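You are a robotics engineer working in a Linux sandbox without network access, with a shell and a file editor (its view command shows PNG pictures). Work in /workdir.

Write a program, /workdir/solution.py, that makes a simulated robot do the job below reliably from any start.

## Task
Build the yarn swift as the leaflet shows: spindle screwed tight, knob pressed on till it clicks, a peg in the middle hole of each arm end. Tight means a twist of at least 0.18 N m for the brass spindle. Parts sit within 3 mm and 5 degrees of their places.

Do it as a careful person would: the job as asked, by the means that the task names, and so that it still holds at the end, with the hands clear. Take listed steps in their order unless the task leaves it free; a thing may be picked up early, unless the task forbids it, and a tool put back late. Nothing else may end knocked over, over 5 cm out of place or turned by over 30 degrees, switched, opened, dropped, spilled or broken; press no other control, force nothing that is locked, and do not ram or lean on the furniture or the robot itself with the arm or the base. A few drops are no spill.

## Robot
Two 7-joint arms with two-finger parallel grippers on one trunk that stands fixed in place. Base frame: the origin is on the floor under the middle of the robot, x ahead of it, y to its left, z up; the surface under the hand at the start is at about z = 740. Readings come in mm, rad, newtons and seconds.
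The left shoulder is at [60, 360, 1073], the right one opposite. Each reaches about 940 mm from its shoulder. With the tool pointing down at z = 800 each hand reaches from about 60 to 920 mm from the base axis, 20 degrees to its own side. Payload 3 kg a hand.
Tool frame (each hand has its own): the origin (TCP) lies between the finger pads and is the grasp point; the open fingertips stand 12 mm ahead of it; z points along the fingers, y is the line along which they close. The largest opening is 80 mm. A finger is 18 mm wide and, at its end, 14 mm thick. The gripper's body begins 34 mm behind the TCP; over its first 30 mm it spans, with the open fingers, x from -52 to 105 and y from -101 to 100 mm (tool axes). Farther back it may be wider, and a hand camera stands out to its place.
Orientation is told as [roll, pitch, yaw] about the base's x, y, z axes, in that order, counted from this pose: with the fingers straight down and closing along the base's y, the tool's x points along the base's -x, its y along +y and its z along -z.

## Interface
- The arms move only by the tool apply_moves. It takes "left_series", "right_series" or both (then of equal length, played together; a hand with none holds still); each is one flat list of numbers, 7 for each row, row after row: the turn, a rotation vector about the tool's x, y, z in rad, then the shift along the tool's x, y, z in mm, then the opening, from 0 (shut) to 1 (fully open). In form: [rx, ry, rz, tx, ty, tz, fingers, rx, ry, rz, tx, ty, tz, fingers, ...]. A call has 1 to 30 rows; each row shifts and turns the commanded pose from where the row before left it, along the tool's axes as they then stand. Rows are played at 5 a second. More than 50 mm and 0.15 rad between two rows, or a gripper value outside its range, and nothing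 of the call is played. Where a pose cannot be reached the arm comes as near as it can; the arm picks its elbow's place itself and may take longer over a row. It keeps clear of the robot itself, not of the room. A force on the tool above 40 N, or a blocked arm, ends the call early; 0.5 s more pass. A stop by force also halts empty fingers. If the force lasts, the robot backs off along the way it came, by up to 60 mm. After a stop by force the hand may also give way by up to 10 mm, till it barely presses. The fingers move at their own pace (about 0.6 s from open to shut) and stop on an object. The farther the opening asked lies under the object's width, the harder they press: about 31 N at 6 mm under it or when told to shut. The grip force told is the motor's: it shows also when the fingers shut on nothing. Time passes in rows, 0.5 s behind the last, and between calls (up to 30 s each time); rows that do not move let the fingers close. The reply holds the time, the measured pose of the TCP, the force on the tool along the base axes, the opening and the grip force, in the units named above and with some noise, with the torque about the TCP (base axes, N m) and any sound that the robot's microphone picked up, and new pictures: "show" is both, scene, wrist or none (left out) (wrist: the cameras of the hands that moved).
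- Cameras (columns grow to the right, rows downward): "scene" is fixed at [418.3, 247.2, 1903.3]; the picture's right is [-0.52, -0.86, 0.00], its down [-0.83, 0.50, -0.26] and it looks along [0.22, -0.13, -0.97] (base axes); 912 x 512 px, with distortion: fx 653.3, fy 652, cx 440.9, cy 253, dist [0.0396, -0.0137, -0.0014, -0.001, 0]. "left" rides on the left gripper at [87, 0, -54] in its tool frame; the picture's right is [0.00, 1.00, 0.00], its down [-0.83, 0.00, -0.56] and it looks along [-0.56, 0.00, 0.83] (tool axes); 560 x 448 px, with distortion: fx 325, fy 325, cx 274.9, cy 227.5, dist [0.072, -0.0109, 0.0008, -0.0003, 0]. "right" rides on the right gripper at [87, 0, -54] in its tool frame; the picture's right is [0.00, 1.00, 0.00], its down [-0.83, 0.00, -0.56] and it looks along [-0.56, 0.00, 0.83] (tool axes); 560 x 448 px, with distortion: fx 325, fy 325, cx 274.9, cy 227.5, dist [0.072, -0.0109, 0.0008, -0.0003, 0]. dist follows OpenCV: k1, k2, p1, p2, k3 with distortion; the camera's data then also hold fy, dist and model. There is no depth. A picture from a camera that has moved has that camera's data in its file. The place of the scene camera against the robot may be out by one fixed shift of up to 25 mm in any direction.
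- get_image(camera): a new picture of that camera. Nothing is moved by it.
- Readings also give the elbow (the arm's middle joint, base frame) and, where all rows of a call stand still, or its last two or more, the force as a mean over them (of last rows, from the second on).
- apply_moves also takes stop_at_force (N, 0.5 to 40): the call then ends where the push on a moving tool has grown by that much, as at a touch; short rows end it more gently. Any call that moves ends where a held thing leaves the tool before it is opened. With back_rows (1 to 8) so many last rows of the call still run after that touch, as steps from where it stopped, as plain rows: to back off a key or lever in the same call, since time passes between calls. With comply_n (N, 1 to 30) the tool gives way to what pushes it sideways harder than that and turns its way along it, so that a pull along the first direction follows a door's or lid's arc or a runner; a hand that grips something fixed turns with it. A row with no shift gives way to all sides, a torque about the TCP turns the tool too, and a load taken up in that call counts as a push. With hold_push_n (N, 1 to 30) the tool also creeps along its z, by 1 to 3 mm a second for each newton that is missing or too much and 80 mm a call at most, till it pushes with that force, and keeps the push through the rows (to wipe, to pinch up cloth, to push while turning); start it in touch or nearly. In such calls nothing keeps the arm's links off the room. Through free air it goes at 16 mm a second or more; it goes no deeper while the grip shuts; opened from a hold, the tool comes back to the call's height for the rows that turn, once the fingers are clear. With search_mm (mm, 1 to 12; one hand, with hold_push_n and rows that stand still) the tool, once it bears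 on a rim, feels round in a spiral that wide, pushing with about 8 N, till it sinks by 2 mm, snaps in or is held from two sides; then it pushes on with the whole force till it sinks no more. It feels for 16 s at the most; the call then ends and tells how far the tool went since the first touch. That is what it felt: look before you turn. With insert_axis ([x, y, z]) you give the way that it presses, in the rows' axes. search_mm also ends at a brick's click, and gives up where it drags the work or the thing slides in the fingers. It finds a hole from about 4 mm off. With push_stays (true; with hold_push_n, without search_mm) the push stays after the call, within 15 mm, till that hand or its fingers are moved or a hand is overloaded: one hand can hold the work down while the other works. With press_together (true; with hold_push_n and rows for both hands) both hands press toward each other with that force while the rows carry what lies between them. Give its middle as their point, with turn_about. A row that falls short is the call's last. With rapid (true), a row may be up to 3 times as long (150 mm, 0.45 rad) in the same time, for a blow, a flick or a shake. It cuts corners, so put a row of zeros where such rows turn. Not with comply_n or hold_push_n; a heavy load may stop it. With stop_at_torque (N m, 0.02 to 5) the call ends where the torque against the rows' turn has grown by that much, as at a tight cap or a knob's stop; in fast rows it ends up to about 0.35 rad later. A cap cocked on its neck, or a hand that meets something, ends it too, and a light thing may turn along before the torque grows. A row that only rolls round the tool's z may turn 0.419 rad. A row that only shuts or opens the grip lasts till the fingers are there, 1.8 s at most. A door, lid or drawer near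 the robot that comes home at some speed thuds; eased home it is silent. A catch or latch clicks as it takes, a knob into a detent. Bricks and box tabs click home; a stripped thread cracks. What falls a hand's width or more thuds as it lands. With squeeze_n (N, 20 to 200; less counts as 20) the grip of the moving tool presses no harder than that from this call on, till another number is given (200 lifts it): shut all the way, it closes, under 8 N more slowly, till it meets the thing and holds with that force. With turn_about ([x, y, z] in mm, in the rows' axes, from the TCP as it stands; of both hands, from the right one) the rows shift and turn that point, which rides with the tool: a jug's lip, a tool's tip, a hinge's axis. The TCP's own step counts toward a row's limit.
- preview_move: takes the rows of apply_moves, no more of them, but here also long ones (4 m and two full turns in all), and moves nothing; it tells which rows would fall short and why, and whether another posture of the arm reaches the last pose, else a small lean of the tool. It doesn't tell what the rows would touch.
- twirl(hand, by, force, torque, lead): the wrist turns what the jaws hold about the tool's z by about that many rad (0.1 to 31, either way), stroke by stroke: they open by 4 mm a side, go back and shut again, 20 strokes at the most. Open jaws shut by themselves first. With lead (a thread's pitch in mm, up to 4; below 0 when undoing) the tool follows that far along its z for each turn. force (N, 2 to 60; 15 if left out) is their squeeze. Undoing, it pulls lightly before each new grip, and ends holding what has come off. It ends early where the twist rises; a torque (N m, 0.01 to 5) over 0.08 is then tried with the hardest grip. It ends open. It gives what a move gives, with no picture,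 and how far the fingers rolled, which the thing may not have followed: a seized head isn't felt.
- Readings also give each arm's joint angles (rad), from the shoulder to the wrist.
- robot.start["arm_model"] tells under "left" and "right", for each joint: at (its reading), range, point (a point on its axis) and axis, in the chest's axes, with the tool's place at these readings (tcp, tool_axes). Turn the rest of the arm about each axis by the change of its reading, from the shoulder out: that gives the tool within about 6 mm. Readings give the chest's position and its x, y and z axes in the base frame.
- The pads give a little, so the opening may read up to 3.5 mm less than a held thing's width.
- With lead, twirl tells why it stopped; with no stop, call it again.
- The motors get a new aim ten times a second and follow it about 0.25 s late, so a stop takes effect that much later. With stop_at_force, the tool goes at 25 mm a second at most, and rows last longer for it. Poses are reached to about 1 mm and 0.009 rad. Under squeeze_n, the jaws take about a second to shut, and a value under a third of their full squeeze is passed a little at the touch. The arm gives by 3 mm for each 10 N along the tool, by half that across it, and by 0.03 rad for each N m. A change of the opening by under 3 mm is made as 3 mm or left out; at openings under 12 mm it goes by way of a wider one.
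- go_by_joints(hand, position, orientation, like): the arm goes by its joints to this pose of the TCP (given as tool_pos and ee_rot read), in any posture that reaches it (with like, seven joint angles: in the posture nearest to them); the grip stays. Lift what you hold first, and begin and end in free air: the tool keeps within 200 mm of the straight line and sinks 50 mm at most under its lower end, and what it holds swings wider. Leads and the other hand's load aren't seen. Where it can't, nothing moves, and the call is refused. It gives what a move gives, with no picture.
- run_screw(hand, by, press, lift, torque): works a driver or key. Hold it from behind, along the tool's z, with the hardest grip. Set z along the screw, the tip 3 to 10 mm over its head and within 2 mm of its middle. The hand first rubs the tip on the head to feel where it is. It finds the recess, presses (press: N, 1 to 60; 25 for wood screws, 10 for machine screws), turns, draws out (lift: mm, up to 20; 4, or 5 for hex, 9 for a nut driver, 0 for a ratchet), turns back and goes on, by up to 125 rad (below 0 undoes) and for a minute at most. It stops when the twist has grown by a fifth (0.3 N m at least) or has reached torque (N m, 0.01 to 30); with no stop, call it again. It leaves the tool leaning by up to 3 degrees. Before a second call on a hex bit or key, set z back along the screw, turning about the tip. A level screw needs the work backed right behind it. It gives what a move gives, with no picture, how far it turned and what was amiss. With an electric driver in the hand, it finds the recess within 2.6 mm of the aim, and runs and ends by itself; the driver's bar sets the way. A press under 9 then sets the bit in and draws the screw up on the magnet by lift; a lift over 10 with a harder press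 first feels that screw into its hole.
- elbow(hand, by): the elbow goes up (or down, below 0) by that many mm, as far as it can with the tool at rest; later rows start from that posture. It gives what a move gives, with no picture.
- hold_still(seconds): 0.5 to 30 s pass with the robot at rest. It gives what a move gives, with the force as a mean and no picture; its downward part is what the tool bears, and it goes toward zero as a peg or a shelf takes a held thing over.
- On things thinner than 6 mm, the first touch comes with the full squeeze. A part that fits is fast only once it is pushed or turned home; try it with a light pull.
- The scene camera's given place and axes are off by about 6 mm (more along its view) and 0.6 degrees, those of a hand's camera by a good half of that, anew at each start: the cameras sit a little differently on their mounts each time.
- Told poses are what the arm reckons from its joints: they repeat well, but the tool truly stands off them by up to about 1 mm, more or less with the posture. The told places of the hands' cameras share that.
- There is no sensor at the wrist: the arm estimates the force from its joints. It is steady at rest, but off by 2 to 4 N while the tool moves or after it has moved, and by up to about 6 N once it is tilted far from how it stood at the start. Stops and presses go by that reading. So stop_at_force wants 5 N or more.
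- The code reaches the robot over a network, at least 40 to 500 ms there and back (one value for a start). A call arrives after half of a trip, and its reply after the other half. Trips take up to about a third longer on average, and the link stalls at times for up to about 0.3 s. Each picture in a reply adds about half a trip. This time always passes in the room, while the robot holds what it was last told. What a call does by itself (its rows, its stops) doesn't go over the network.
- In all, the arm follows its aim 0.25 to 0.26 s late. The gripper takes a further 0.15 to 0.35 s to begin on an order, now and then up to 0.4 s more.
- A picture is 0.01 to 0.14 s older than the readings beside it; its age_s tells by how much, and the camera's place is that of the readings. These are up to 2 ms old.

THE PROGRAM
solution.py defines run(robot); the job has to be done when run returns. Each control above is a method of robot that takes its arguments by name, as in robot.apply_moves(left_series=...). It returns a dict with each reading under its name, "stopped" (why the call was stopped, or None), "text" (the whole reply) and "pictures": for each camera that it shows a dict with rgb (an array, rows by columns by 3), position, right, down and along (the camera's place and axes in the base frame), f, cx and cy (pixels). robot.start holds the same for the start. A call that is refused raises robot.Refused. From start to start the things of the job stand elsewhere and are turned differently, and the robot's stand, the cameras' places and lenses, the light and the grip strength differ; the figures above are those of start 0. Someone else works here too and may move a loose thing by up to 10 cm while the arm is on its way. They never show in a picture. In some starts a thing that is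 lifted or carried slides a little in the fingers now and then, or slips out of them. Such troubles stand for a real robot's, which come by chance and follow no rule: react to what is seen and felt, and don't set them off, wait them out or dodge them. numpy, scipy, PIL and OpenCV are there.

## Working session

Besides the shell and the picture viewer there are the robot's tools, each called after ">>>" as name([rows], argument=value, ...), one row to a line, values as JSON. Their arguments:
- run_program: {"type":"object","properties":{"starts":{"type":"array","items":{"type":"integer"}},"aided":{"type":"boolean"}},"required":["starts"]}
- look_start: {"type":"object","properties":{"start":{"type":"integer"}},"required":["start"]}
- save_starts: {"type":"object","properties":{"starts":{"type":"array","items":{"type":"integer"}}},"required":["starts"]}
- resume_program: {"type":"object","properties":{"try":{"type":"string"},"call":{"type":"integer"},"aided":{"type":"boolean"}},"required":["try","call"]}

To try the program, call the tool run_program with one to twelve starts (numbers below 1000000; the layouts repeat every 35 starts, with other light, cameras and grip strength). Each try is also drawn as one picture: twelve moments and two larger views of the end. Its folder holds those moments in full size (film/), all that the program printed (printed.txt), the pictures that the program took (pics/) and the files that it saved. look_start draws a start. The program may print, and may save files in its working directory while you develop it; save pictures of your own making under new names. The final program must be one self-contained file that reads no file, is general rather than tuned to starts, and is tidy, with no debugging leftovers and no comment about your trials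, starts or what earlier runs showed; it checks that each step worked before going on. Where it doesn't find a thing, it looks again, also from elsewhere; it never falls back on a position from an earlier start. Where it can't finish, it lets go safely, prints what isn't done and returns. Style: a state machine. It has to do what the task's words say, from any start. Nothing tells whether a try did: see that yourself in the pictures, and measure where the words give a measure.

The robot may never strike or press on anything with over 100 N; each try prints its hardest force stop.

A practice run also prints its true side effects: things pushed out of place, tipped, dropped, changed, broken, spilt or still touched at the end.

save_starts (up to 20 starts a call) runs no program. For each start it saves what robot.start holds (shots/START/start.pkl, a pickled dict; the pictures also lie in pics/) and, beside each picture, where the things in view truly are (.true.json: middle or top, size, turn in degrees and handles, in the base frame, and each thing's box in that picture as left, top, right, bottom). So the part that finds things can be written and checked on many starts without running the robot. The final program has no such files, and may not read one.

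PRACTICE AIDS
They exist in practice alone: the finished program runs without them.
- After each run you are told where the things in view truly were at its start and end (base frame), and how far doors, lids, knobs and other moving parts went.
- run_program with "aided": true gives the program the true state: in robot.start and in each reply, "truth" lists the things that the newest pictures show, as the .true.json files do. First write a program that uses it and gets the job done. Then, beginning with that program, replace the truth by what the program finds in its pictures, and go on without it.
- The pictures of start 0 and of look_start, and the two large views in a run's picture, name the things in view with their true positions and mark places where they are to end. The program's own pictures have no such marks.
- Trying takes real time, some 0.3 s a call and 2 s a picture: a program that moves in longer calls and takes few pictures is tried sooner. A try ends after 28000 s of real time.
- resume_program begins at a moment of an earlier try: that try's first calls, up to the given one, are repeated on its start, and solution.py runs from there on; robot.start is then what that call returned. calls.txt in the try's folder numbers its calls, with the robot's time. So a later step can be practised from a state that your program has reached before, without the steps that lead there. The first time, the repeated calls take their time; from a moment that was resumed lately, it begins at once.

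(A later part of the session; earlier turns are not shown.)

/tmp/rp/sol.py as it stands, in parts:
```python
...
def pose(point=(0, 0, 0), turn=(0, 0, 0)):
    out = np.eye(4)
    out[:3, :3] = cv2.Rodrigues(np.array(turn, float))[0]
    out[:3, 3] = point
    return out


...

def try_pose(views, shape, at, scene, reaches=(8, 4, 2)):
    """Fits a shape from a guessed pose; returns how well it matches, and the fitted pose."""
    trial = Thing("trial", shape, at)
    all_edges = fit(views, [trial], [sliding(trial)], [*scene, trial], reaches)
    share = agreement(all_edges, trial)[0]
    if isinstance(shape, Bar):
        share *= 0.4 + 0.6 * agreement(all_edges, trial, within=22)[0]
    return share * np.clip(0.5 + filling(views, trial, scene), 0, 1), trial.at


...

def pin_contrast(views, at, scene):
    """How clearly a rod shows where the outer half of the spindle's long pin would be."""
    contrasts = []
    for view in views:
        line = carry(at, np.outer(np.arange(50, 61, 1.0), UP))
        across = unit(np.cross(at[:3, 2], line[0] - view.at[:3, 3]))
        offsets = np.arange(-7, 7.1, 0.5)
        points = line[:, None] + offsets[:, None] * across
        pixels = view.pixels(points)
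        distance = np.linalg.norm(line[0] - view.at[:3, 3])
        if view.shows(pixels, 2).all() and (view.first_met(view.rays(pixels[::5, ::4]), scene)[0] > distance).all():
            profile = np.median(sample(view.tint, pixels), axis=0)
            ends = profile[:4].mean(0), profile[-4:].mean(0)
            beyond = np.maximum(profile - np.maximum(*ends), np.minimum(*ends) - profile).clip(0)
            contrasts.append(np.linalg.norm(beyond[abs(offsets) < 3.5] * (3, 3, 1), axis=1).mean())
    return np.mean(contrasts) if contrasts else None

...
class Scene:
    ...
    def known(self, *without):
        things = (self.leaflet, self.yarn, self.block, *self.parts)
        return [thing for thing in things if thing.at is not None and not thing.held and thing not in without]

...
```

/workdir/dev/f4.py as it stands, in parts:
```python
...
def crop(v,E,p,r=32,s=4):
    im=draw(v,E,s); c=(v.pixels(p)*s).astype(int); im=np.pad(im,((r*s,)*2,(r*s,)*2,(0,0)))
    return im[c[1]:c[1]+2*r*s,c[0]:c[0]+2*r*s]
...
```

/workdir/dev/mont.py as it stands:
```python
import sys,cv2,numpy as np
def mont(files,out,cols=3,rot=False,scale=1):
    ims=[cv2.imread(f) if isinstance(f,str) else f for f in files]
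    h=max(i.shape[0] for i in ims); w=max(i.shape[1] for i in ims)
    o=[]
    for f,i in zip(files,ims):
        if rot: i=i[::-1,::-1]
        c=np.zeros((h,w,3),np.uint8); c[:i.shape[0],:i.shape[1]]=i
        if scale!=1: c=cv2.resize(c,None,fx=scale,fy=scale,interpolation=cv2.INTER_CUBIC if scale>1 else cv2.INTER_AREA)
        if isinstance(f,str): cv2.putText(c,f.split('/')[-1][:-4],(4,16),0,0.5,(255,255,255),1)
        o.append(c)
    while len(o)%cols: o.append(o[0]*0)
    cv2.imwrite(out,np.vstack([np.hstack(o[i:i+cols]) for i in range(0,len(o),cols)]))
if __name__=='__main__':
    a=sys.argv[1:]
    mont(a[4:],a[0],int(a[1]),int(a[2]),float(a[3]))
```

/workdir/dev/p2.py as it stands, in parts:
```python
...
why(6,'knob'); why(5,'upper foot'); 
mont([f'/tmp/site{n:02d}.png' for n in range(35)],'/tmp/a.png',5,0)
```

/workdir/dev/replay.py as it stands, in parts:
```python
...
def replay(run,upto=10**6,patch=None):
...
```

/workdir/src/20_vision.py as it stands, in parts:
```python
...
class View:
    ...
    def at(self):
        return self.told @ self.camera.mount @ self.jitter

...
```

```bash
cd /workdir && cat > dev/ctx <<'EOF'
#!/bin/bash
# ctx run pattern nth before after width
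python3 - "$@" <<'PY'
import sys,re
r,pat=sys.argv[1:3]; a=[int(x) for x in sys.argv[3:]]+[None]*4
nth,b,af,w=a[0] or 1,a[1] if a[1] is not None else 10,a[2] or 0,a[3] or 200
L=[l.rstrip() for l in open(f'/workdir/runs/{r}/log.txt') if not l.startswith('   err') and ' pic ' not in l]
i=[k for k,l in enumerate(L) if pat in l][nth-1]
for l in L[max(i-b,0):i+af+1]:
    l=re.sub(r' M \[[^\]]*\]','',l); l=re.sub(r'; the commanded pose.*|\(the readings are from after the stop\)|hand out of reach, approached as far as the arm can| \((left|right) hand\)|, .insert_axis.: \[[^\]]*\]','',l)
    l=l.replace("'stop_at_force': ",'sf').replace("'hold_push_n': ",'hp'); print(re.sub(' +',' ',l)[:w])
PY
EOF
chmod +x dev/ctx; dev/ctx 026_start12 '!!' 1 6 4 260; echo; dev/ctx 026_start15 '!!' 1 4 0 260; dev/ctx 026_start15 '!!' 2 4 0 260;  dev/ctx 026_start15 '!!' 3 14 0 200; echo; dev/ctx 026_start14 '!!' 1 14 0 200
```

```text
#91 mv6 r {sf25} t186 [ 708.9 -323.6 783.9] F [-0.8 -1.2 -1.5] w 7.5 q [ 0.75 0.87 -0.66]
#92 mv3 r t188 [ 708.5 -324. 830.1] F [-0.9 -1. -1.4] w 7.5 q [ 0.8 0.78 -0.73]
 load spindle 0.43 d(tool) [-0.02 1.09 -0.08] [-0.01 0.02 -0.01]
== on_place spindle
#94 mv30 r t195 [605.7 27. 909.9] F [-2.8 0.1 -0.2] w 7.5 q [ 1.5 0.85 -0.82]
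#95 mv13 r t198 [570.3 143.8 910.4] F [-3.8 -1.9 0.6] w 7.5 q [ 1.5 1.12 -0.72] right : row 10 (row 10: the arm would meet the other arm; short by 14.0 mm and 0.052 rad)
!! the right hand did not get through: out of reach
== on_recover spindle
#96 mv7 r {sf20} t199 [570.3 143.8 910.4] F [-3.9 -2. 0.5] w 7.5 q [ 1.5 1.12 -0.72] right : row 1 (row 1: the arm would meet the other arm; short by 4.0 mm and 0.0 rad)
== on_search spindle
#97 mv23 r t200 [570.3 143.8 910.3] F [-3.8 -2. 0.5] w 7.5 q [ 1.5 1.12 -0.72] right : row 1 (row 1: the arm would meet the other arm; short by 7.0 mm and 0.105 rad)

#217 mv15 r t394 [710.7 103.7 896.9] F [-0.2 1.5 -1.2] w 13.2 q [0.47 1.13 0.34]
 load peg 0.64 d(tool) [-3.07 0.26 1.36] [ 0.05 -2.94 0.06]
 track lower arm True 0.97/143 sup 0.96 vague 0.12 d [0.15 0.41 0.12] [-0.05 0.05 0. ]
#219 mv3 r t396 [726.6 81.6 897.1] F [ 0.2 -0.9 0.5] w 13.2 q [0.51 1.28 0.3 ] right : row 2 (row 2: the arm is stretched; short by 13.0 mm and 0.017 rad)
!! the right hand did not get through: out of reach
 LOWER peg in 1 [ 0.7 -0.6 -1.2]
#235 mv1 r t426 [736.1 72.4 868.8] F [ 1.2 0.2 -0.6] w 33.2 q [0.56 1.32 0.05]
#236 mv7 r {sf15} t429 [734.3 72.1 898.8] F [1. 1.5 0.4] w 33.2 q [ 0.57 1.21 -0.01]
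#237 mv3 r t430 [734.9 72.1 909.2] F [-0.5 -0.8 -1.4] w 79.7 q [ 0.57 1.27 -0.01] right : row 1 (row 1: the arm is stretched; short by 10.0 mm and 0.0 rad)
!! the right hand did not get through: out of reach
 load peg 0.64 d(tool) [-2.5 0.6 1.86] [ 0.07 -2.35 0. ]
 track upper arm True 0.91/131 sup 0.89 vague 0.25 d [ 0.32 0.03 -0.1 ] [ 0.05 -0.31 -0.16]
#273 mv2 r t490 [591.3 128. 896.2] F [1.1 0. 0.2] w 13.2 q [ 0.76 0.75 -0.02]
#274 mv2 r t491 [592.1 129.2 889.3] F [ 0.3 -0.7 -0.4] w 13.2 q [ 0.76 0.77 -0.02]
 load peg 0.79 d(tool) [-0.06 0.06 -0.03] [ 0.01 -0.05 0. ]
#276 mv2 r t492 [591.2 128. 889.4] F [0.2 0.3 0.3] w 13.2 q [ 0.76 0.76 -0.02]
#277 mv2 r t493 [592. 129. 889.2] F [ 0.1 -1.2 0.7] w 13.2 q [ 0.76 0.77 -0.02]
#278 mv2 r t494 [591.6 128.1 889.3] F [0.3 0.1 0.9] w 13.2 q [ 0.76 0.76 -0.02]
#279 mv11 r {sf8} t497 [592.2 129. 872.6] F [-0.8 1.8 7.1] w 13.2 q [ 0.75 0.79 -0.02]
 LOWER peg in 1 [0.4 0.1 3.2]
#280 mv1 r t499 [592.2 129.1 873.8] F [0. 1.3 0. ] w 33.2 q [ 0.75 0.79 -0.02]
#281 mv6 r {sf15} t501 [591.9 128.3 897.4] F [-0.4 0. -0.1] w 33.2 q [ 0.75 0.76 -0.02]
#282 mv3 r t502 [591.8 129.1 943.1] F [ 0.8 0.6 -0.1] w 79.8 q [ 0.75 0.7 -0.01]
 track peg False 0.02/117 sup 0.0 vague 0.15 d [0. 0. 0.] [ 0. -0. 0.]
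!! the peg is not seen where it was put

#85 mv27 l t179 [520. 57.7 838.8] F [-1.1 0.1 -0.1] w 7.0 q [ 0.97 0.88 -0.1 ]
 load spindle 0.42 d(tool) [-3.6 0.72 0.32] [-0. -0.67 0.11]
 track upper foot True 0.92/81 sup 0.92 vague 0.12 d [ 0.45 -0.82 0. ] [ 0. 0. -0.04]
#87 mv3 l t180 [564.8 77. 838.8] F [-1.5 0.1 0.3] w 7.0 q [ 0.92 0.92 -0.13]
#88 mv2 l t181 [565.2 78.4 835. ] F [-3.3 2. 10.9] w 7.0 q [ 0.92 0.94 -0.14]
 load spindle 0.47 d(tool) [-0.43 -0.83 1.4 ] [0.19 1.15 0.62]
#90 mv2 l t182 [565.1 77.9 834.3] F [-5.7 4.8 15.7] w 7.0 q [ 0.92 0.93 -0.13]
#91 mv2 l t183 [565.1 78.1 834.4] F [-5.6 6.6 22.7] w 7.0 q [ 0.92 0.92 -0.13]
#92 mv2 l t184 [565.6 77.4 834.4] F [-7.3 7.8 27.6] w 7.0 q [ 0.92 0.93 -0.13]
#93 mv11 l {sf8} t185 [566.7 77.6 834.4] F [-1.2 -0.6 -0.9] w 7.0 q [ 0.92 0.93 -0.13] stopped in row 3: the force on the tool passed its limit at 44 N 
#94 mv3 l {hp10, 'search_mm': 3} t202 [564.8 77.6 831.4] F [ 1.8 -3.5 1.7] w 6.8 q [ 0.92 0.92 -0.13] the left tool went since the first touch: [-1.7, 0.1, -3.1]
#95 mv9 l {sf8} t204 [564.9 77.8 831.4] F [ 0.9 -2.4 -2.7] w 6.8 q [ 0.92 0.92 -0.13] stopped in row 3: FORCE
 LOWER spindle in 3 [-0.6 -0.2 13.1]
#96 mv3 l {sf15} t205 [564.2 77.6 841.2] F [ 0.5 -1.6 -5.7] w 6.8 q [ 0.92 0.91 -0.13]
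!! the spindle did not go in
```

```bash
cd /workdir && ls runs/026_start14/l0[89]*.jpg runs/026_start15/l2[17]*.jpg | tr '\n' ' '; cat > dev/crop.py <<'EOF'
import sys,cv2,numpy as np
# crop.py cols x0 y0 x1 y1 scale files
c,x0,y0,x1,y1=map(int,sys.argv[1:6]); s=float(sys.argv[6]); ims=[]
for f in sys.argv[7:]:
    im=cv2.imread(f if f.startswith('/') else '/workdir/runs/'+f)[y0:y1,x0:x1]; im=cv2.resize(im,None,fx=s,fy=s,interpolation=cv2.INTER_AREA)
    cv2.putText(im,f.split('/')[-1],(3,14),0,0.5,(255,255,255),1); ims.append(im)
while len(ims)%c: ims.append(ims[0]*0)
cv2.imwrite('/tmp/a.png',np.vstack([np.hstack(ims[i:i+c]) for i in range(0,len(ims),c)]))
EOF
python dev/crop.py 4 360 0 780 620 0.9 026_start15/l218.jpg 026_start15/l270.jpg 026_start15/l272.jpg 026_start15/l275.jpg 026_start14/l084.jpg 026_start14/l086.jpg 026_start14/l089.jpg
```

```text
runs/026_start14/l084.jpg runs/026_start14/l086.jpg runs/026_start14/l089.jpg runs/026_start14/l099.jpg runs/026_start15/l216.jpg runs/026_start15/l218.jpg runs/026_start15/l270.jpg runs/026_start15/l272.jpg runs/026_start15/l275.jpg 
```

View /tmp/a.png

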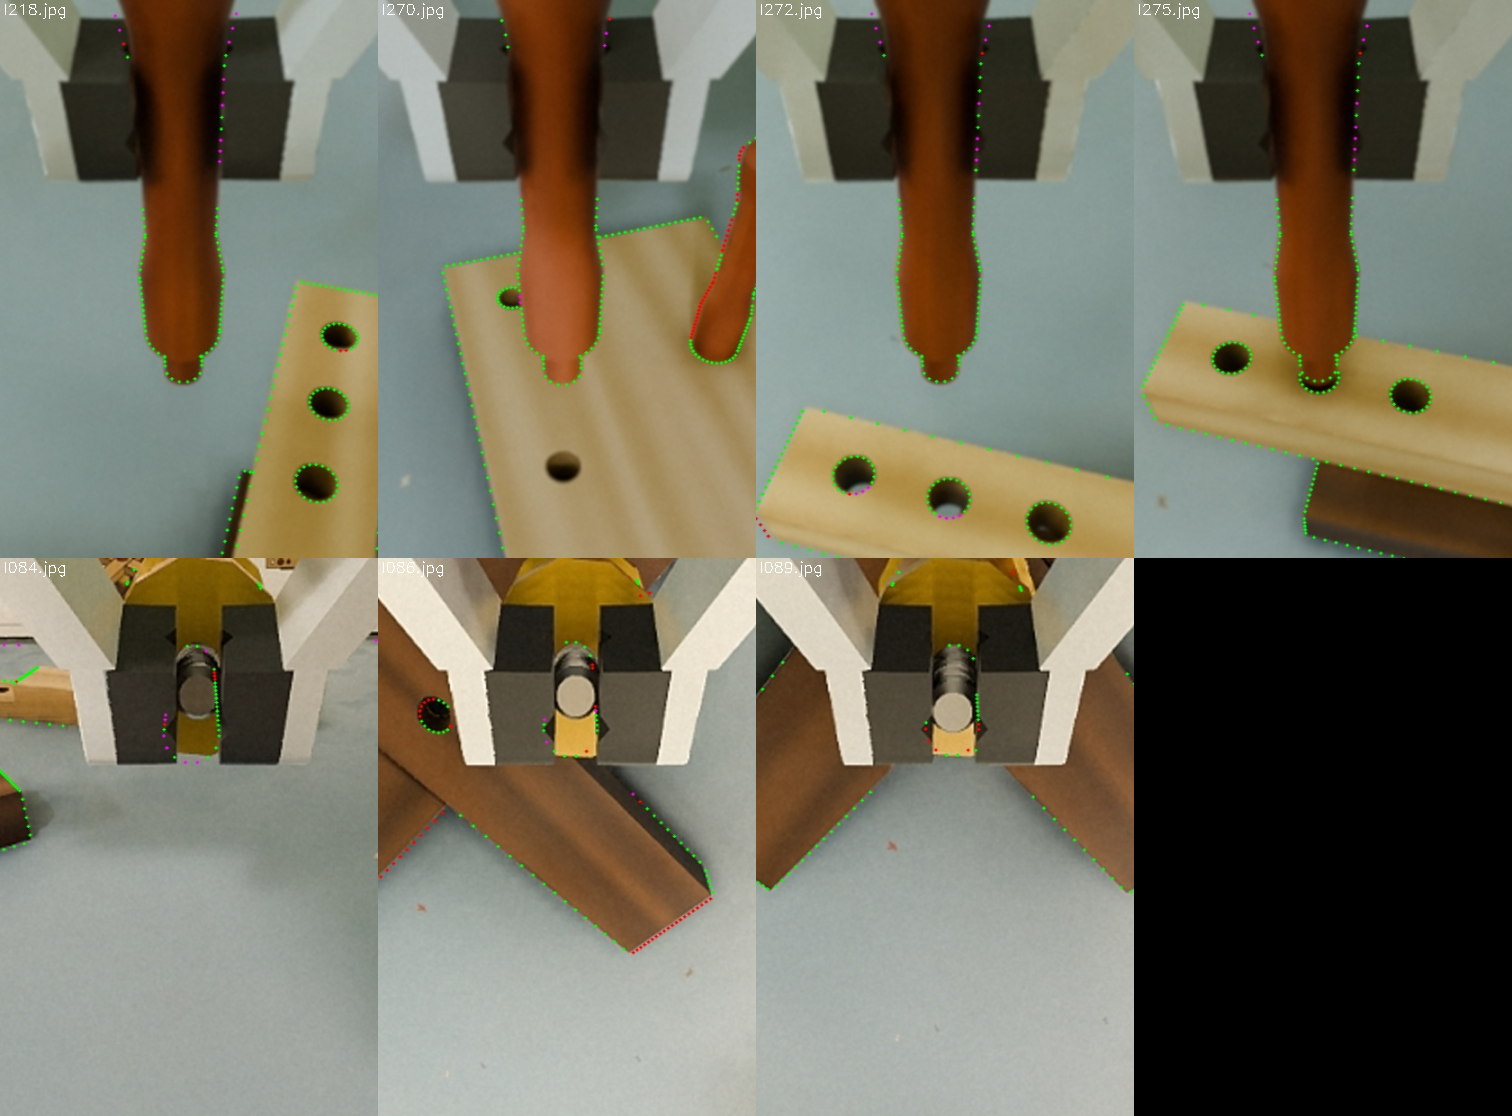

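```bash
cd /workdir && dev/ctx 026_start14 'on_place spindle' 1 12 0 120 | grep -v "^#"; python dev/mont.py /tmp/a.png 3 1 0.9 $(ls runs/026_start14/pics/*t.png | sed -n '13,14p') $(ls runs/026_start14/pics/*t.png | sed -n '23,23p'); ls runs/026_start14/pics/*t.png | sed -n '13,26p' | xargs -n1 basename | tr '\n' ' '
```

```text
== on_choose spindle
== on_pick spindle
 plan spindle r(0,16|w28 l0 g10 c0) ~ r(0,16|w28 l0 g10 c0)
 track spindle True 0.68/119 sup 0.65 vague 0.1 d [ 0.35 -0.23 -0. ] [-3.86 -0. -0. ]
 load spindle 0.54 d(tool) [-0. -0.21 -0.11] [-0. 0. 0.04]
== on_place spindle
036_right.png 039_right.png 043_left.png 050_left.png 053_left.png 056_left.png 065_left.png 068_left.png 070_left.png 074_right.png 081_right.png 084_right.png 090_right.png 096_left.png 
```

View /tmp/a.png

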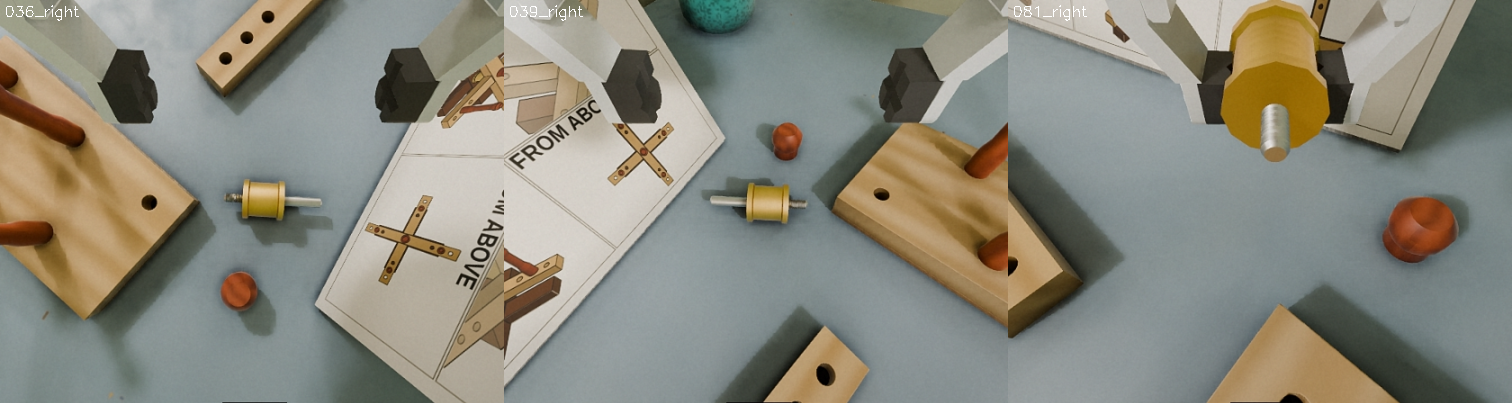

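```bash
cd /workdir/dev && cat > r2.py <<'EOF'
from replay import *
def patch(ns):
    f=ns['pin_contrast']
    def g(views,at,scene):
        r=f(views,at,scene); print('contrast',r,at[:3,2].round(2),at[:3,3].round()); return r
    ns['pin_contrast']=g
ns=replay('026_start14',84,patch)
EOF
OMP_NUM_THREADS=1 python r2.py; grep "spindle" /tmp/rp/log.txt | cut -c1-150; grep "spindle" ../runs/026_start14/log.txt | head -16 | cut -c1-150; cd ..; python dev/crop.py 3 200 100 920 700 0.7 $(cd runs; ls 026_start14/o0[678]*.jpg | tail -5)
```

```text
== on_search spindle
== on_choose spindle
== on_pick spindle
   plan spindle r(0,16|w28 l0 g10 c0) ~ r(0,16|w28 l0 g10 c0)
   track spindle True 0.68/119 sup 0.65 vague 0.1 d [ 0.35 -0.23 -0.  ] [-3.86 -0.   -0.  ]
   load spindle 0.54 d(tool) [-0.   -0.21 -0.11] [-0.    0.    0.04]
== on_place spindle
   load spindle 0.62 d(tool) [-0.03 -0.05 -0.36] [-0.   -0.01  0.05]
   LOWER spindle in 1 [ 0.2 -0.7 -0.6]
   track spindle True 0.68/118 sup 0.68 vague 0.1 d [-0.11  1.27  0.  ] [-0.88 -0.   -0.  ]
== on_choose spindle
== on_pick spindle
   plan spindle l(3,49|w8 l15 g10 c2) > l(3,49|w8 l75 g10 c2)
   track spindle True 0.72/103 sup 0.72 vague 0.16 d [ 0.07 -0.06  0.  ] [0.29 0.   0.  ]
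   load spindle 0.48 d(tool) [-0.03  0.5  -0.08] [0.   0.   0.01]
== on_place spindle
== on_search spindle
== on_choose spindle
== on_pick spindle
   plan spindle r(0,16|w28 l0 g10 c0) ~ r(0,16|w28 l0 g10 c0)
   track spindle True 0.68/119 sup 0.65 vague 0.1 d [ 0.35 -0.23 -0.  ] [-3.86 -0.   -0.  ]
   load spindle 0.54 d(tool) [-0.   -0.21 -0.11] [-0.    0.    0.04]
== on_place spindle
   load spindle 0.62 d(tool) [-0.03 -0.05 -0.36] [-0.   -0.01  0.05]
   LOWER spindle in 1 [ 0.2 -0.7 -0.6]
   track spindle True 0.68/118 sup 0.68 vague 0.1 d [-0.11  1.27  0.  ] [-0.88 -0.   -0.  ]
== on_choose spindle
== on_pick spindle
   plan spindle l(3,49|w8 l15 g10 c2) > l(3,49|w8 l75 g10 c2)
   track spindle True 0.72/103 sup 0.72 vague 0.16 d [ 0.07 -0.06  0.  ] [0.29 0.   0.  ]
   load spindle 0.48 d(tool) [-0.03  0.5  -0.08] [0.   0.   0.01]
== on_place spindle
```

View /tmp/a.png

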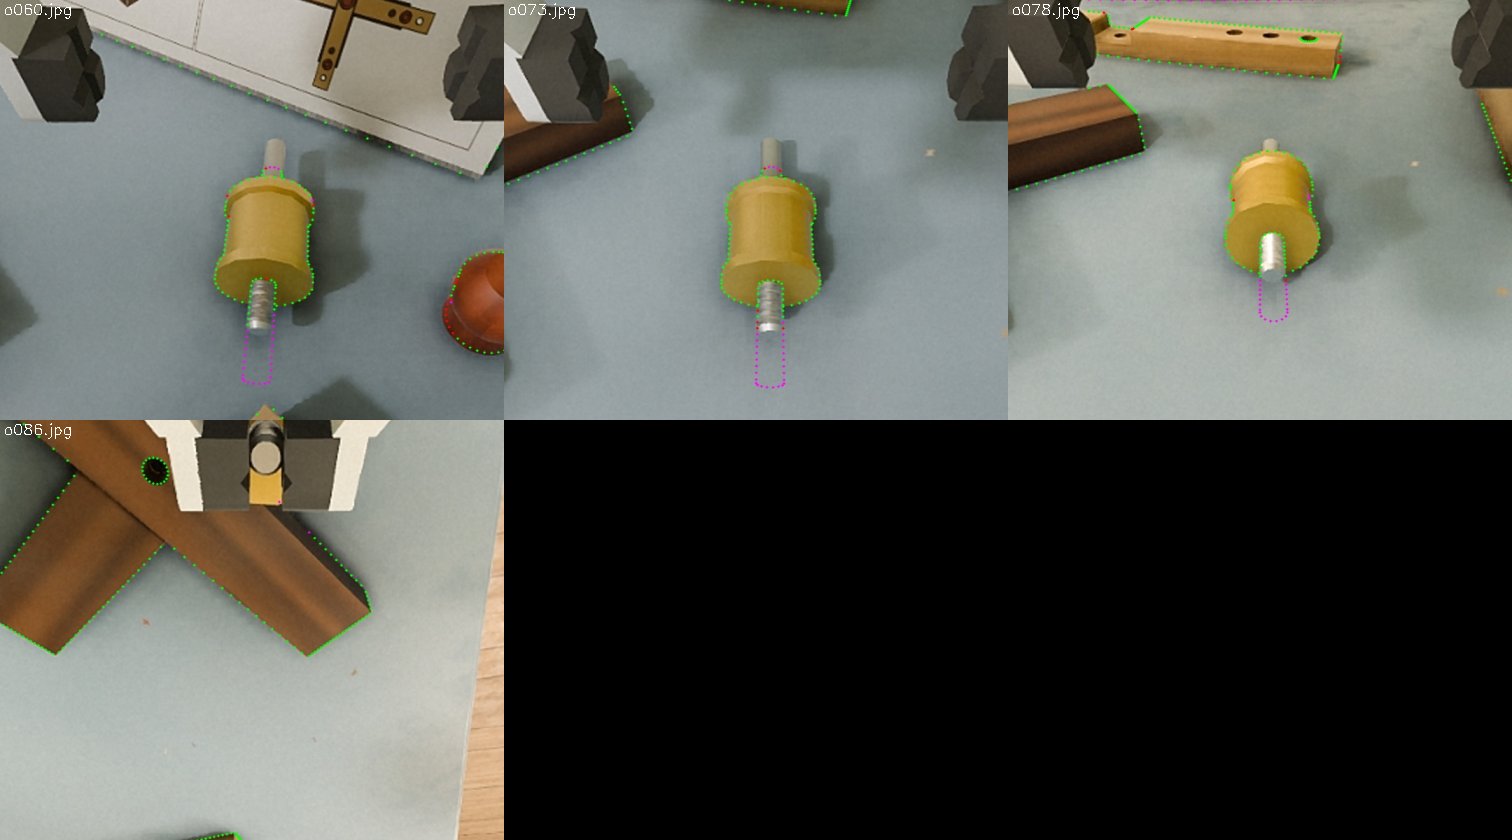

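```bash
cd /workdir/dev && cat > r2.py <<'EOF'
from replay import *
def patch(ns):
    f=ns['try_pose']
    def g(views,shape,at,scene,*a):
        r=f(views,shape,at,scene,*a)
        if shape is ns['SPINDLE']: print('%.2f'%r[0],r[1][:2,3].round(),end='; ')
        return r
    ns['try_pose']=g
    f2=ns['Scene'].find
    def g2(s,p,v,*a):
        f2(s,p,v,*a)
        if p.name=='spindle': print('\n->',len(v),None if p.at is None else p.at[:3,3].round())
    ns['Scene'].find=g2
ns=replay('026_start14',33,patch)
for t in ns['JOB'].scene.known(): print(t.name,ns['six'](t.at).round(),end='; ')
print(ns['JOB'].scene.table.left,ns['JOB'].scene.table.right)
import cv2; cv2.imwrite('/tmp/a.png',np.clip(ns['JOB'].scene.table.inset*3,0,255).astype('uint8'))
EOF
OMP_NUM_THREADS=1 python r2.py
```

```text
0.31 [ 791. -201.]; 0.44 [ 793. -206.]; 0.15 [ 809. -215.]; 0.13 [ 818. -211.]; 0.26 [ 821. -192.]; 0.42 [ 821. -190.]; 0.18 [ 812. -183.]; 0.11 [ 796. -185.]; 0.05 [1119. -290.]; 0.18 [1132. -311.]; 0.19 [1120. -309.]; 0.18 [1154. -322.]; 0.06 [1148. -282.]; 0.26 [1152. -286.]; 0.21 [1128. -276.]; 0.16 [1129. -286.]; 0.05 [1119. -327.]; 0.12 [1131. -336.]; 0.08 [1117. -337.]; 0.12 [1146. -319.]; 0.13 [1147. -315.]; 0.20 [1153. -307.]; 0.08 [1118. -306.]; 0.10 [1122. -308.]; 0.02 [ 731. -244.]; 
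-> 12 [ 793. -206.  756.]
0.19 [ 793. -201.]; 0.24 [ 794. -208.]; 0.12 [ 809. -215.]; 0.10 [ 818. -214.]; 0.20 [ 823. -193.]; 0.22 [ 820. -190.]; 0.12 [ 811. -183.]; 0.10 [ 798. -185.]; 0.04 [1119. -290.]; 0.17 [1133. -312.]; 0.19 [1119. -309.]; 0.18 [1154. -322.]; 0.06 [1149. -288.]; 0.26 [1152. -285.]; 0.20 [1128. -277.]; 0.14 [1131. -285.]; 0.05 [1118. -328.]; 0.11 [1131. -335.]; 0.08 [1116. -337.]; 0.13 [1146. -319.]; 0.13 [1147. -315.]; 0.19 [1153. -306.]; 0.07 [1117. -312.]; 0.11 [1123. -309.]; 0.03 [ 730. -245.]; 
-> 14 None
leaflet [885. -40. 740.   0.   0.   1.]; yarn [ 999. -450.  740.   -0.   -0.  -90.]; block [ 650. -265.  740.    0.    0.  -11.]; lower foot [566.  81. 740.   0.   0.  33.]; upper foot [642. 258. 740.   0.   0. -23.]; lower arm [755.  20. 740.   0.   0.  75.]; upper arm [763. 427. 740.   0.   0.  10.]; knob [ 826. -269.  740.    0.    0.    5.]; peg [ 583. -216.  764.    0.    0.  -11.]; peg [ 604. -292.  764.    0.    0.  -11.]; peg [ 652. -230.  764.    0.    0.  -11.]; peg [ 673. -305.  764.    0.    0.  -11.]; 699.0 -606.0
```

```bash
cd /workdir && wc -l src/*.py && cat mk && ls && ls runs | tail -5 && cat src/00_head.py src/10_shapes.py src/15_parts.py
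```

```text
   91 src/00_head.py
  158 src/10_shapes.py
  105 src/15_parts.py
  319 src/20_vision.py
  129 src/25_finding.py
   98 src/30_reach.py
  121 src/35_plan.py
  139 src/40_arm.py
  228 src/50_scene.py
  194 src/60_work.py
  278 src/70_job.py
 1860 total
#!/bin/bash
# usage: ./mk [dev files...]
cd /workdir; cat src/[0-9]*.py > solution.py
for f in "$@"; do cat dev/$f.py >> solution.py; done
python -m py_compile solution.py && rm -rf __pycache__
dev
mk
pics
runs
shots
solution.py
src
start0
survey
026_start13
026_start14
026_start15
026_start8
026_start9
"""Builds the yarn swift: two crossed feet, brass spindle, two crossed arms, knob, four pegs.

The hand cameras calibrate themselves on the parts and find each part by fitting its shape to
the edges in the pictures.  A state machine takes the leaflet's steps in order, checks each one
and repeats what failed.  Units are mm, rad and N; a pose is a 4 x 4 matrix in the base frame.
"""
import contextlib
import copy
import itertools
import math
import re
from collections import Counter, namedtuple
from enum import Enum, auto
from functools import cached_property

import cv2
import numpy as np
from numpy.linalg import inv as inverse
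from scipy.spatial import ConvexHull, cKDTree
from scipy.spatial.transform import Rotation

PI = math.pi
UP = np.array([0.0, 0.0, 1.0])
HANDS = ("left", "right")


class Trouble(Exception):
    """A step did not work."""


# ---------------------------------------------------------------- poses

def pose(point=(0, 0, 0), turn=(0, 0, 0)):
    out = np.eye(4)
    out[:3, :3] = cv2.Rodrigues(np.array(turn, float))[0]
    out[:3, 3] = point
    return out


def shift(x=0.0, y=0.0, z=0.0):
    out = np.eye(4)
    out[:3, 3] = x, y, z
    return out


def about(axis, angle):
    return pose(turn=np.eye(3)["xyz".index(axis)] * angle)


def flat(x, y, z, yaw=0.0):
    return pose((x, y, z), (0, 0, yaw))


def carry(frame, points):
    return np.asarray(points, float) @ frame[:3, :3].T + frame[:3, 3]


def turn_of(frame):
    return Rotation.from_matrix(frame[:3, :3]).as_rotvec()


def yaw_of(frame):
    return math.atan2(frame[1, 0], frame[0, 0])


def tilt_of(frame):
    return math.acos(np.clip(frame[2, 2], -1, 1))


def wrap(angle, period=2 * PI):
    return (angle + period / 2) % period - period / 2


def unit(vectors):
    vectors = np.asarray(vectors, float)
    return vectors / np.maximum(np.linalg.norm(vectors, axis=-1, keepdims=True), 1e-9)


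def apart(a, b):
    """Distance and angle between two poses."""
    step = inverse(a) @ b
    return np.linalg.norm(step[:3, 3]), np.linalg.norm(turn_of(step))


DOWN = about("y", PI)


def tool_at(point, yaw=0.0, pitch=0.0):
    """Fingers down, camera looking toward yaw; a positive pitch swings the fingertips back."""
    return flat(*point, yaw) @ about("y", pitch) @ DOWN


# ---------------------------------------------------------------- shapes

# Tint of each stuff against the table: log red/green, log green/blue, log brightness.
TABLE, BEECH, WALNUT, RED, BRASS, STEEL, RUBBER, PLASTIC, PAPER, YARN, BORE = range(11)
METALS = (BRASS, STEEL)
TINTS = np.array([[0, 0, 0], [0.27, 0.42, 0.15], [0.45, 0.5, -0.7], [0.8, 0.7, -0.4],
                  [0.25, 0.7, 0.2], [0.05, 0.1, 0.1], [0.08, 0.08, -1.2], [0.08, 0.08, 0.3],
                  [0.12, 0.12, 0.45], [-0.6, 0.05, -0.1], [0.3, 0.4, -2.5]])


class Solid:
    """A convex piece of a shape."""

    def __init__(self, corners, stuff):
        self.corners = np.array(corners, float)
        self.stuff = stuff
        hull = ConvexHull(self.corners)
        self.planes = np.unique(hull.equations.round(6), axis=0)
        self.triangles = self.corners[hull.simplices]
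        self.middle = self.corners.mean(0)
        self.radius = np.linalg.norm(self.corners - self.middle, axis=1).max()


def box(xs, ys, zs, stuff):
    return Solid(list(itertools.product(xs, ys, zs)), stuff)


def circle(count):
    angles = (np.arange(count) + 0.5) * 2 * PI / count
    return np.c_[np.cos(angles), np.sin(angles), np.zeros(count)]


class Shape:
    """Convex solids, and points along the edges that a picture may show.

    An edge point is a row: place, direction, the normals of its two faces, stuff inside and
    stuff outside.  The last is -1 unless the edge is a mark on a face, like a hole's rim.
    """

    def __init__(self, stuff, solids=()):
        self.stuff, self.solids = stuff, list(solids)
        self.edges = np.zeros((0, 14))
        self.flanks = np.zeros((0, 5))
        self.spins, self.rests, self.grasps = np.eye(4)[None], [], []
        self.play = np.zeros(6)

    @cached_property
    def corners(self):
        return np.vstack([solid.corners for solid in self.solids])

    @cached_property
    def core(self):
        """Points well inside the shape."""
        return np.vstack([solid.middle + share * (solid.corners - solid.middle)
                          for solid in self.solids for share in (0.3, 0.6)])

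    @cached_property
    def skin(self):
        """Points all over the shape's surface."""
        spacing = 20 if self.stuff in (PAPER, PLASTIC) else 6
        points = [self.corners]
        for triangle in np.vstack([solid.triangles for solid in self.solids]):
            count = int(np.linalg.norm(triangle - triangle[[1, 2, 0]], axis=1).max() / spacing * 1.5) + 1
            shares = [(i, j, count - i - j) for i in range(count + 1) for j in range(count + 1 - i)]
            points.append(np.array(shares) @ triangle / count)
        points = np.vstack(points)
        return points[np.unique(np.round(points / spacing), axis=0, return_index=True)[1]]

    def add_edge(self, places, directions, first, second, inside, outside=-1):
        rows = np.zeros((len(places), 14))
        rows[:, :3], rows[:, 3:6], rows[:, 6:9], rows[:, 9:12] = places, directions, first, second
        rows[:, 12:] = inside, outside
        self.edges = np.vstack([self.edges, rows])

    def add_line(self, a, b, first, second, stuff, spacing=4.0):
        a, b = np.array(a, float), np.array(b, float)
        count = int(np.clip(np.linalg.norm(b - a) / spacing + 0.37, 3, 40))
        share = (np.arange(count)[:, None] + 0.75) / (count + 0.5)
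        self.add_edge(a + share * (b - a), unit(b - a), first, second, stuff)

    def add_prism(self, outline, width, stuff):
        """Edges of an outline in x and z, counterclockwise, drawn out along y."""
        corners = np.array([(x, 0, z) for x, z in outline], float)
        sides = np.roll(corners, -1, 0) - corners
        normals = unit(np.c_[sides[:, 2], sides[:, 1], -sides[:, 0]])
        half = np.array([0, width / 2, 0])
        for i, corner in enumerate(corners):
            if sides[i - 1] @ normals[i] > 1e-6:
                self.add_line(corner - half, corner + half, normals[i - 1], normals[i], stuff, 2.0)
            if np.linalg.norm(sides[i]) > 4:
                for side in (half, -half):
                    self.add_line(corner + side, corner + sides[i] + side, normals[i], unit(side), stuff)

    def add_mark(self, middle, radius, facing, inside, outside):
        ring = circle(20)
        self.add_edge(np.array(middle) + radius * ring, np.cross(UP, ring), facing * UP, ring,
                      inside, outside)

    def add_turned(self, profile, stuff):
        """A body of revolution about z; the profile lists radius and height from below."""
        corners = np.array([(0, profile[0][1]), *profile, (0, profile[-1][1])], float)
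        sides = np.diff(corners, axis=0)
        normals = unit(np.c_[sides[:, 1], -sides[:, 0]])
        for i in range(1, len(corners) - 1):
            (radius, z), (next_radius, next_z) = corners[i], corners[i + 1]
            if sides[i - 1] @ normals[i] > 1e-6:
                ring = circle(32 if radius > 7 else 14)
                faces = [n[0] * ring + n[1] * UP for n in normals[i - 1:i + 1]]
                self.add_edge(radius * ring + z * UP, np.cross(UP, ring), *faces, stuff)
            if next_z > z:
                ring = circle(12)
                self.solids.append(Solid(np.r_[radius * ring + z * UP, next_radius * ring + next_z * UP], stuff))
                count = int((next_z - z) / 2 + 0.87)
                for share in (np.arange(count) + 0.5) / count:
                    self.flanks = np.vstack([self.flanks, [*(corners[i] + share * sides[i]), *normals[i], stuff]])

    def outline(self, eye):
        """The edge points that bound the shape, or mark it, as seen from eye."""
        edges = self.edges
        sight = unit(eye - edges[:, :3])
        first, second = (sight * edges[:, 6:9]).sum(1), (sight * edges[:, 9:12]).sum(1)
        found = [edges[np.where(edges[:, 13] >= 0, first > 0.3, first * second < 0)]]
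        radius, z, out, up, stuff = self.flanks.T
        cosine = (out * radius - up * (eye[2] - z)) / (out * max(math.hypot(*eye[:2]), 1e-6))
        seen = abs(cosine) < 0.95
        radius, z, out, up, stuff = self.flanks[seen].T
        for side in (1, -1):
            angle = math.atan2(eye[1], eye[0]) + side * np.arccos(cosine[seen])
            c, s = np.cos(angle), np.sin(angle)
            normal = np.c_[out * c, out * s, up]
            found.append(np.c_[radius * c, radius * s, z, -up * c, -up * s, out,
                               normal, normal, stuff, np.full(len(z), -1)])
        return np.vstack(found)

    def depth_along(self, eye, rays):
        """How far each unit ray runs until it meets the shape, and the stuff there."""
        depth, stuff = np.full(len(rays), np.inf), np.zeros(len(rays), int)
        for solid in self.solids:
            offset = solid.middle - eye
            near = np.flatnonzero(offset @ offset - np.maximum(rays @ offset, 0) ** 2 < solid.radius ** 2)
            if len(near):
                rate = rays[near] @ solid.planes[:, :3].T + 1e-12
                meet = -(solid.planes[:, :3] @ eye + solid.planes[:, 3]) / rate
                enter = np.where(rate < 0, meet, 0).max(1)
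                hit = (enter < np.where(rate > 0, meet, np.inf).min(1)) & (enter < depth[near])
                depth[near[hit]], stuff[near[hit]] = enter[hit], solid.stuff
        return depth, stuff

    def gap_to(self, points, within=np.inf):
        """A lower bound of each point's distance from the shape, capped at within."""
        gap = np.full(len(points), within, float)
        for solid in self.solids:
            near = np.flatnonzero(((points - solid.middle) ** 2).sum(1) < (solid.radius + within) ** 2)
            if len(near):
                beyond = (points[near] @ solid.planes[:, :3].T + solid.planes[:, 3]).max(1)
                gap[near] = np.minimum(gap[near], beyond)
        return gap

# ---------------------------------------------------------------- the parts

# A way to lie on the table: pose, size of the part that a top view shows, yaws worth a try.
Rest = namedtuple("Rest", "at length width height yaws")


class Grasp:
    """The tool's pose on a part; only a firm grasp may fit the part."""

    def __init__(self, tool, width, cost, firm):
        self.tool, self.width, self.cost, self.firm = tool, width, cost, firm


def spins(count):
    return np.array([about("z", 2 * PI * i / count) for i in range(count)])


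class Bar(Shape):
    """A bar with a half-lap notch; its origin is the middle of its underside as it is fitted."""

    def __init__(self, length, width, height, notch_up, stuff, holes):
        end, lap, half = length / 2, width / 2 + 0.6, height / 2
        sides = (-width / 2, width / 2)
        super().__init__(stuff, [box((-end, -lap), sides, (0, height), stuff), box((lap, end), sides, (0, height), stuff),
                                 box((-lap, lap), sides, (0, half) if notch_up else (half, height), stuff)])
        outline = [(-end, 0), (end, 0), (end, height), (lap, height), (lap, half), (-lap, half),
                   (-lap, height), (-end, height)]
        self.add_prism(outline if notch_up else [(-x, height - z) for x, z in outline], width, stuff)
        for x, radius in holes:
            self.add_mark((x, 0, half if notch_up and x == 0 else height), radius, 1, BORE, stuff)
        self.spins = spins(2)
        self.play = (0.4, 0.4, 0, 0, 0, 0.03)
        self.rests = [Rest(np.eye(4), length, width, height, 1)]
        for offset, lean in itertools.product((0, *np.arange(lap + 13, end - 10, 18)), (0, 12, -12, 24, -24, 36, -36)):
            tips = 12 * math.cos(math.radians(lean)) + 9.5 * abs(math.sin(math.radians(lean)))
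            for x in {offset, -offset}:
                cost = abs(offset - lap - 13) / 10 + (x < 0) * 0.5 + abs(lean) / 8
                self.grasps.append(Grasp(tool_at((x, 0, tips + 2.5), 0, math.radians(lean)), width, cost, offset < lap + 35))


class Turned(Shape):
    """A body of revolution about z."""

    def __init__(self, stuff, *sections):
        super().__init__(stuff)
        for profile, own_stuff in sections:
            self.add_turned(profile, own_stuff)
        self.spins = spins(24)
        self.play = (0.4, 0.4, 0.3, 0.01, 0.01, 0)

    def add_grasps(self, z, width, cost, firm, leans, back=0.0):
        """Grasps across the axis at height z; each lean is from the axis, in degrees, with its cost."""
        for lean, extra in leans.items():
            for angle in {lean, -lean}:
                tool = tool_at((0, 0, z), 0, math.radians(angle)) @ shift(z=-back)
                self.grasps.append(Grasp(tool, width, cost + extra, firm))


LYING = about("y", PI / 2)
END_FOR_END = shift(z=32) @ about("x", PI)

LOWER_FOOT = Bar(220, 40, 20, True, WALNUT, [])
LOWER_FOOT.add_mark((0, 0, 10), 8.1, 1, BRASS, WALNUT)
LOWER_FOOT.add_mark((0, 0, 10), 4, 1, BORE, BRASS)
UPPER_FOOT = Bar(220, 40, 20, False, WALNUT, [(0, 4.7)])
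ARM_HOLES = [(0, 4.4)] + [(side * x, 5.3) for side in (1, -1) for x in (85, 110, 135)]
LOWER_ARM = Bar(310, 32, 18, True, BEECH, ARM_HOLES)
UPPER_ARM = Bar(310, 32, 18, False, BEECH, ARM_HOLES)

SPINDLE = Turned(BRASS, ([(3.8, -15.5), (3.8, 0)], STEEL),
                 ([(15.7, 0), (15.7, 4), (14, 4), (14, 28), (15.7, 28), (15.7, 32)], BRASS),
                 ([(3.9, 32), (3.9, 62.5)], STEEL))
SPINDLE.rests = [Rest(shift(-16, 0, 15.7) @ LYING, 32, 31, 31, 8)]
SPINDLE.add_grasps(48, 7.8, 0, True, {0: 0, 15: 1, 30: 1, 45: 1, 60: 1, 75: 1}, back=3)
SPINDLE.add_grasps(52, 7.8, 3, False, {45: 1, 60: 1, 90: 0, 105: 1, 120: 2}, back=6)
SPINDLE.add_grasps(16, 28, 0, False, {90: 0})
SPINDLE.add_grasps(16, 31.4, 2, False, {45: 2, 60: 1, 75: 0, 105: 0, 120: 1, 135: 2}, back=4)
SPINDLE.grasps += [Grasp(shift(z=16) @ about("x", side * PI / 2) @ shift(z=-back), 32, cost, False)
                   for side in (1, -1) for back, cost in ((18, 2), (21.5, 6))]

KNOB = Turned(RED, ([(11.2, 0), (11.2, 9.4), (12.5, 9.4), (14.1, 20.8), (8.9, 28.5)], RED))
KNOB.rests = [Rest(np.eye(4), 26, 26, 28, 1), Rest(shift(-14, 0, 11.1) @ about("y", 1.43), 28, 26, 26, 8),
              Rest(shift(z=28.5) @ about("y", PI), 26, 26, 28, 1)]
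KNOB.add_grasps(17, 28, 0, True, {0: 0})
KNOB.add_grasps(18, 28, 0, True, {15: 2, 30: 5, 45: 8, 60: 9, 75: 10}, back=3)
KNOB.add_grasps(19, 28, 3, False, {45: 3, 135: 3, 150: 1, 165: 1}, back=7)

PEG = Turned(RED, ([(4.85, -16), (4.85, 0), (9, 0), (9, 19), (7, 30), (7, 64), (10, 78.5), (5.8, 84.3)], RED))
PEG.rests = [Rest(shift(-40, 0, 9) @ about("y", 1.557), 88, 17, 18, 2)]
PEG.add_grasps(57, 14, 0, True, {0: 0, 15: 2, 30: 4, 45: 6})
PEG.add_grasps(47, 14, 5, True, {60: 1, 75: 0, 90: 1}, back=8)

BLOCK = Shape(BEECH, [box((-100, 100), (-60, 60), (0, 24), BEECH)])
BLOCK.add_prism([(-100, 0), (100, 0), (100, 24), (-100, 24)], 120, BEECH)
BLOCK.add_mark((75, 35, 24), 5.75, 1, BORE, BEECH)
BLOCK.rests = [Rest(np.eye(4), 200, 120, 24, 2)]
SPINDLE_SLOT = shift(75, 35, 24)
PEG_SLOTS = [shift(x, y, 24) for x, y in ((-75, 35), (-40, -35), (-5, 35), (30, -35))]

LEAFLET_SIDE = [(0, 0), (200, 0), (140, 300)]
LEAFLET = Shape(PAPER, [Solid([(x, y, z) for x, z in LEAFLET_SIDE for y in (-210, 210)], PAPER)])
LEAFLET.add_prism(LEAFLET_SIDE, 420, PAPER)
LEAFLET.edges = LEAFLET.edges[LEAFLET.edges[:, 0] < LEAFLET.edges[:, 2] * 140 / 300 + 1]
YARN_BALL = Turned(YARN, ([(40, 0), (60, 25), (60, 70), (40, 95)], YARN))
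```

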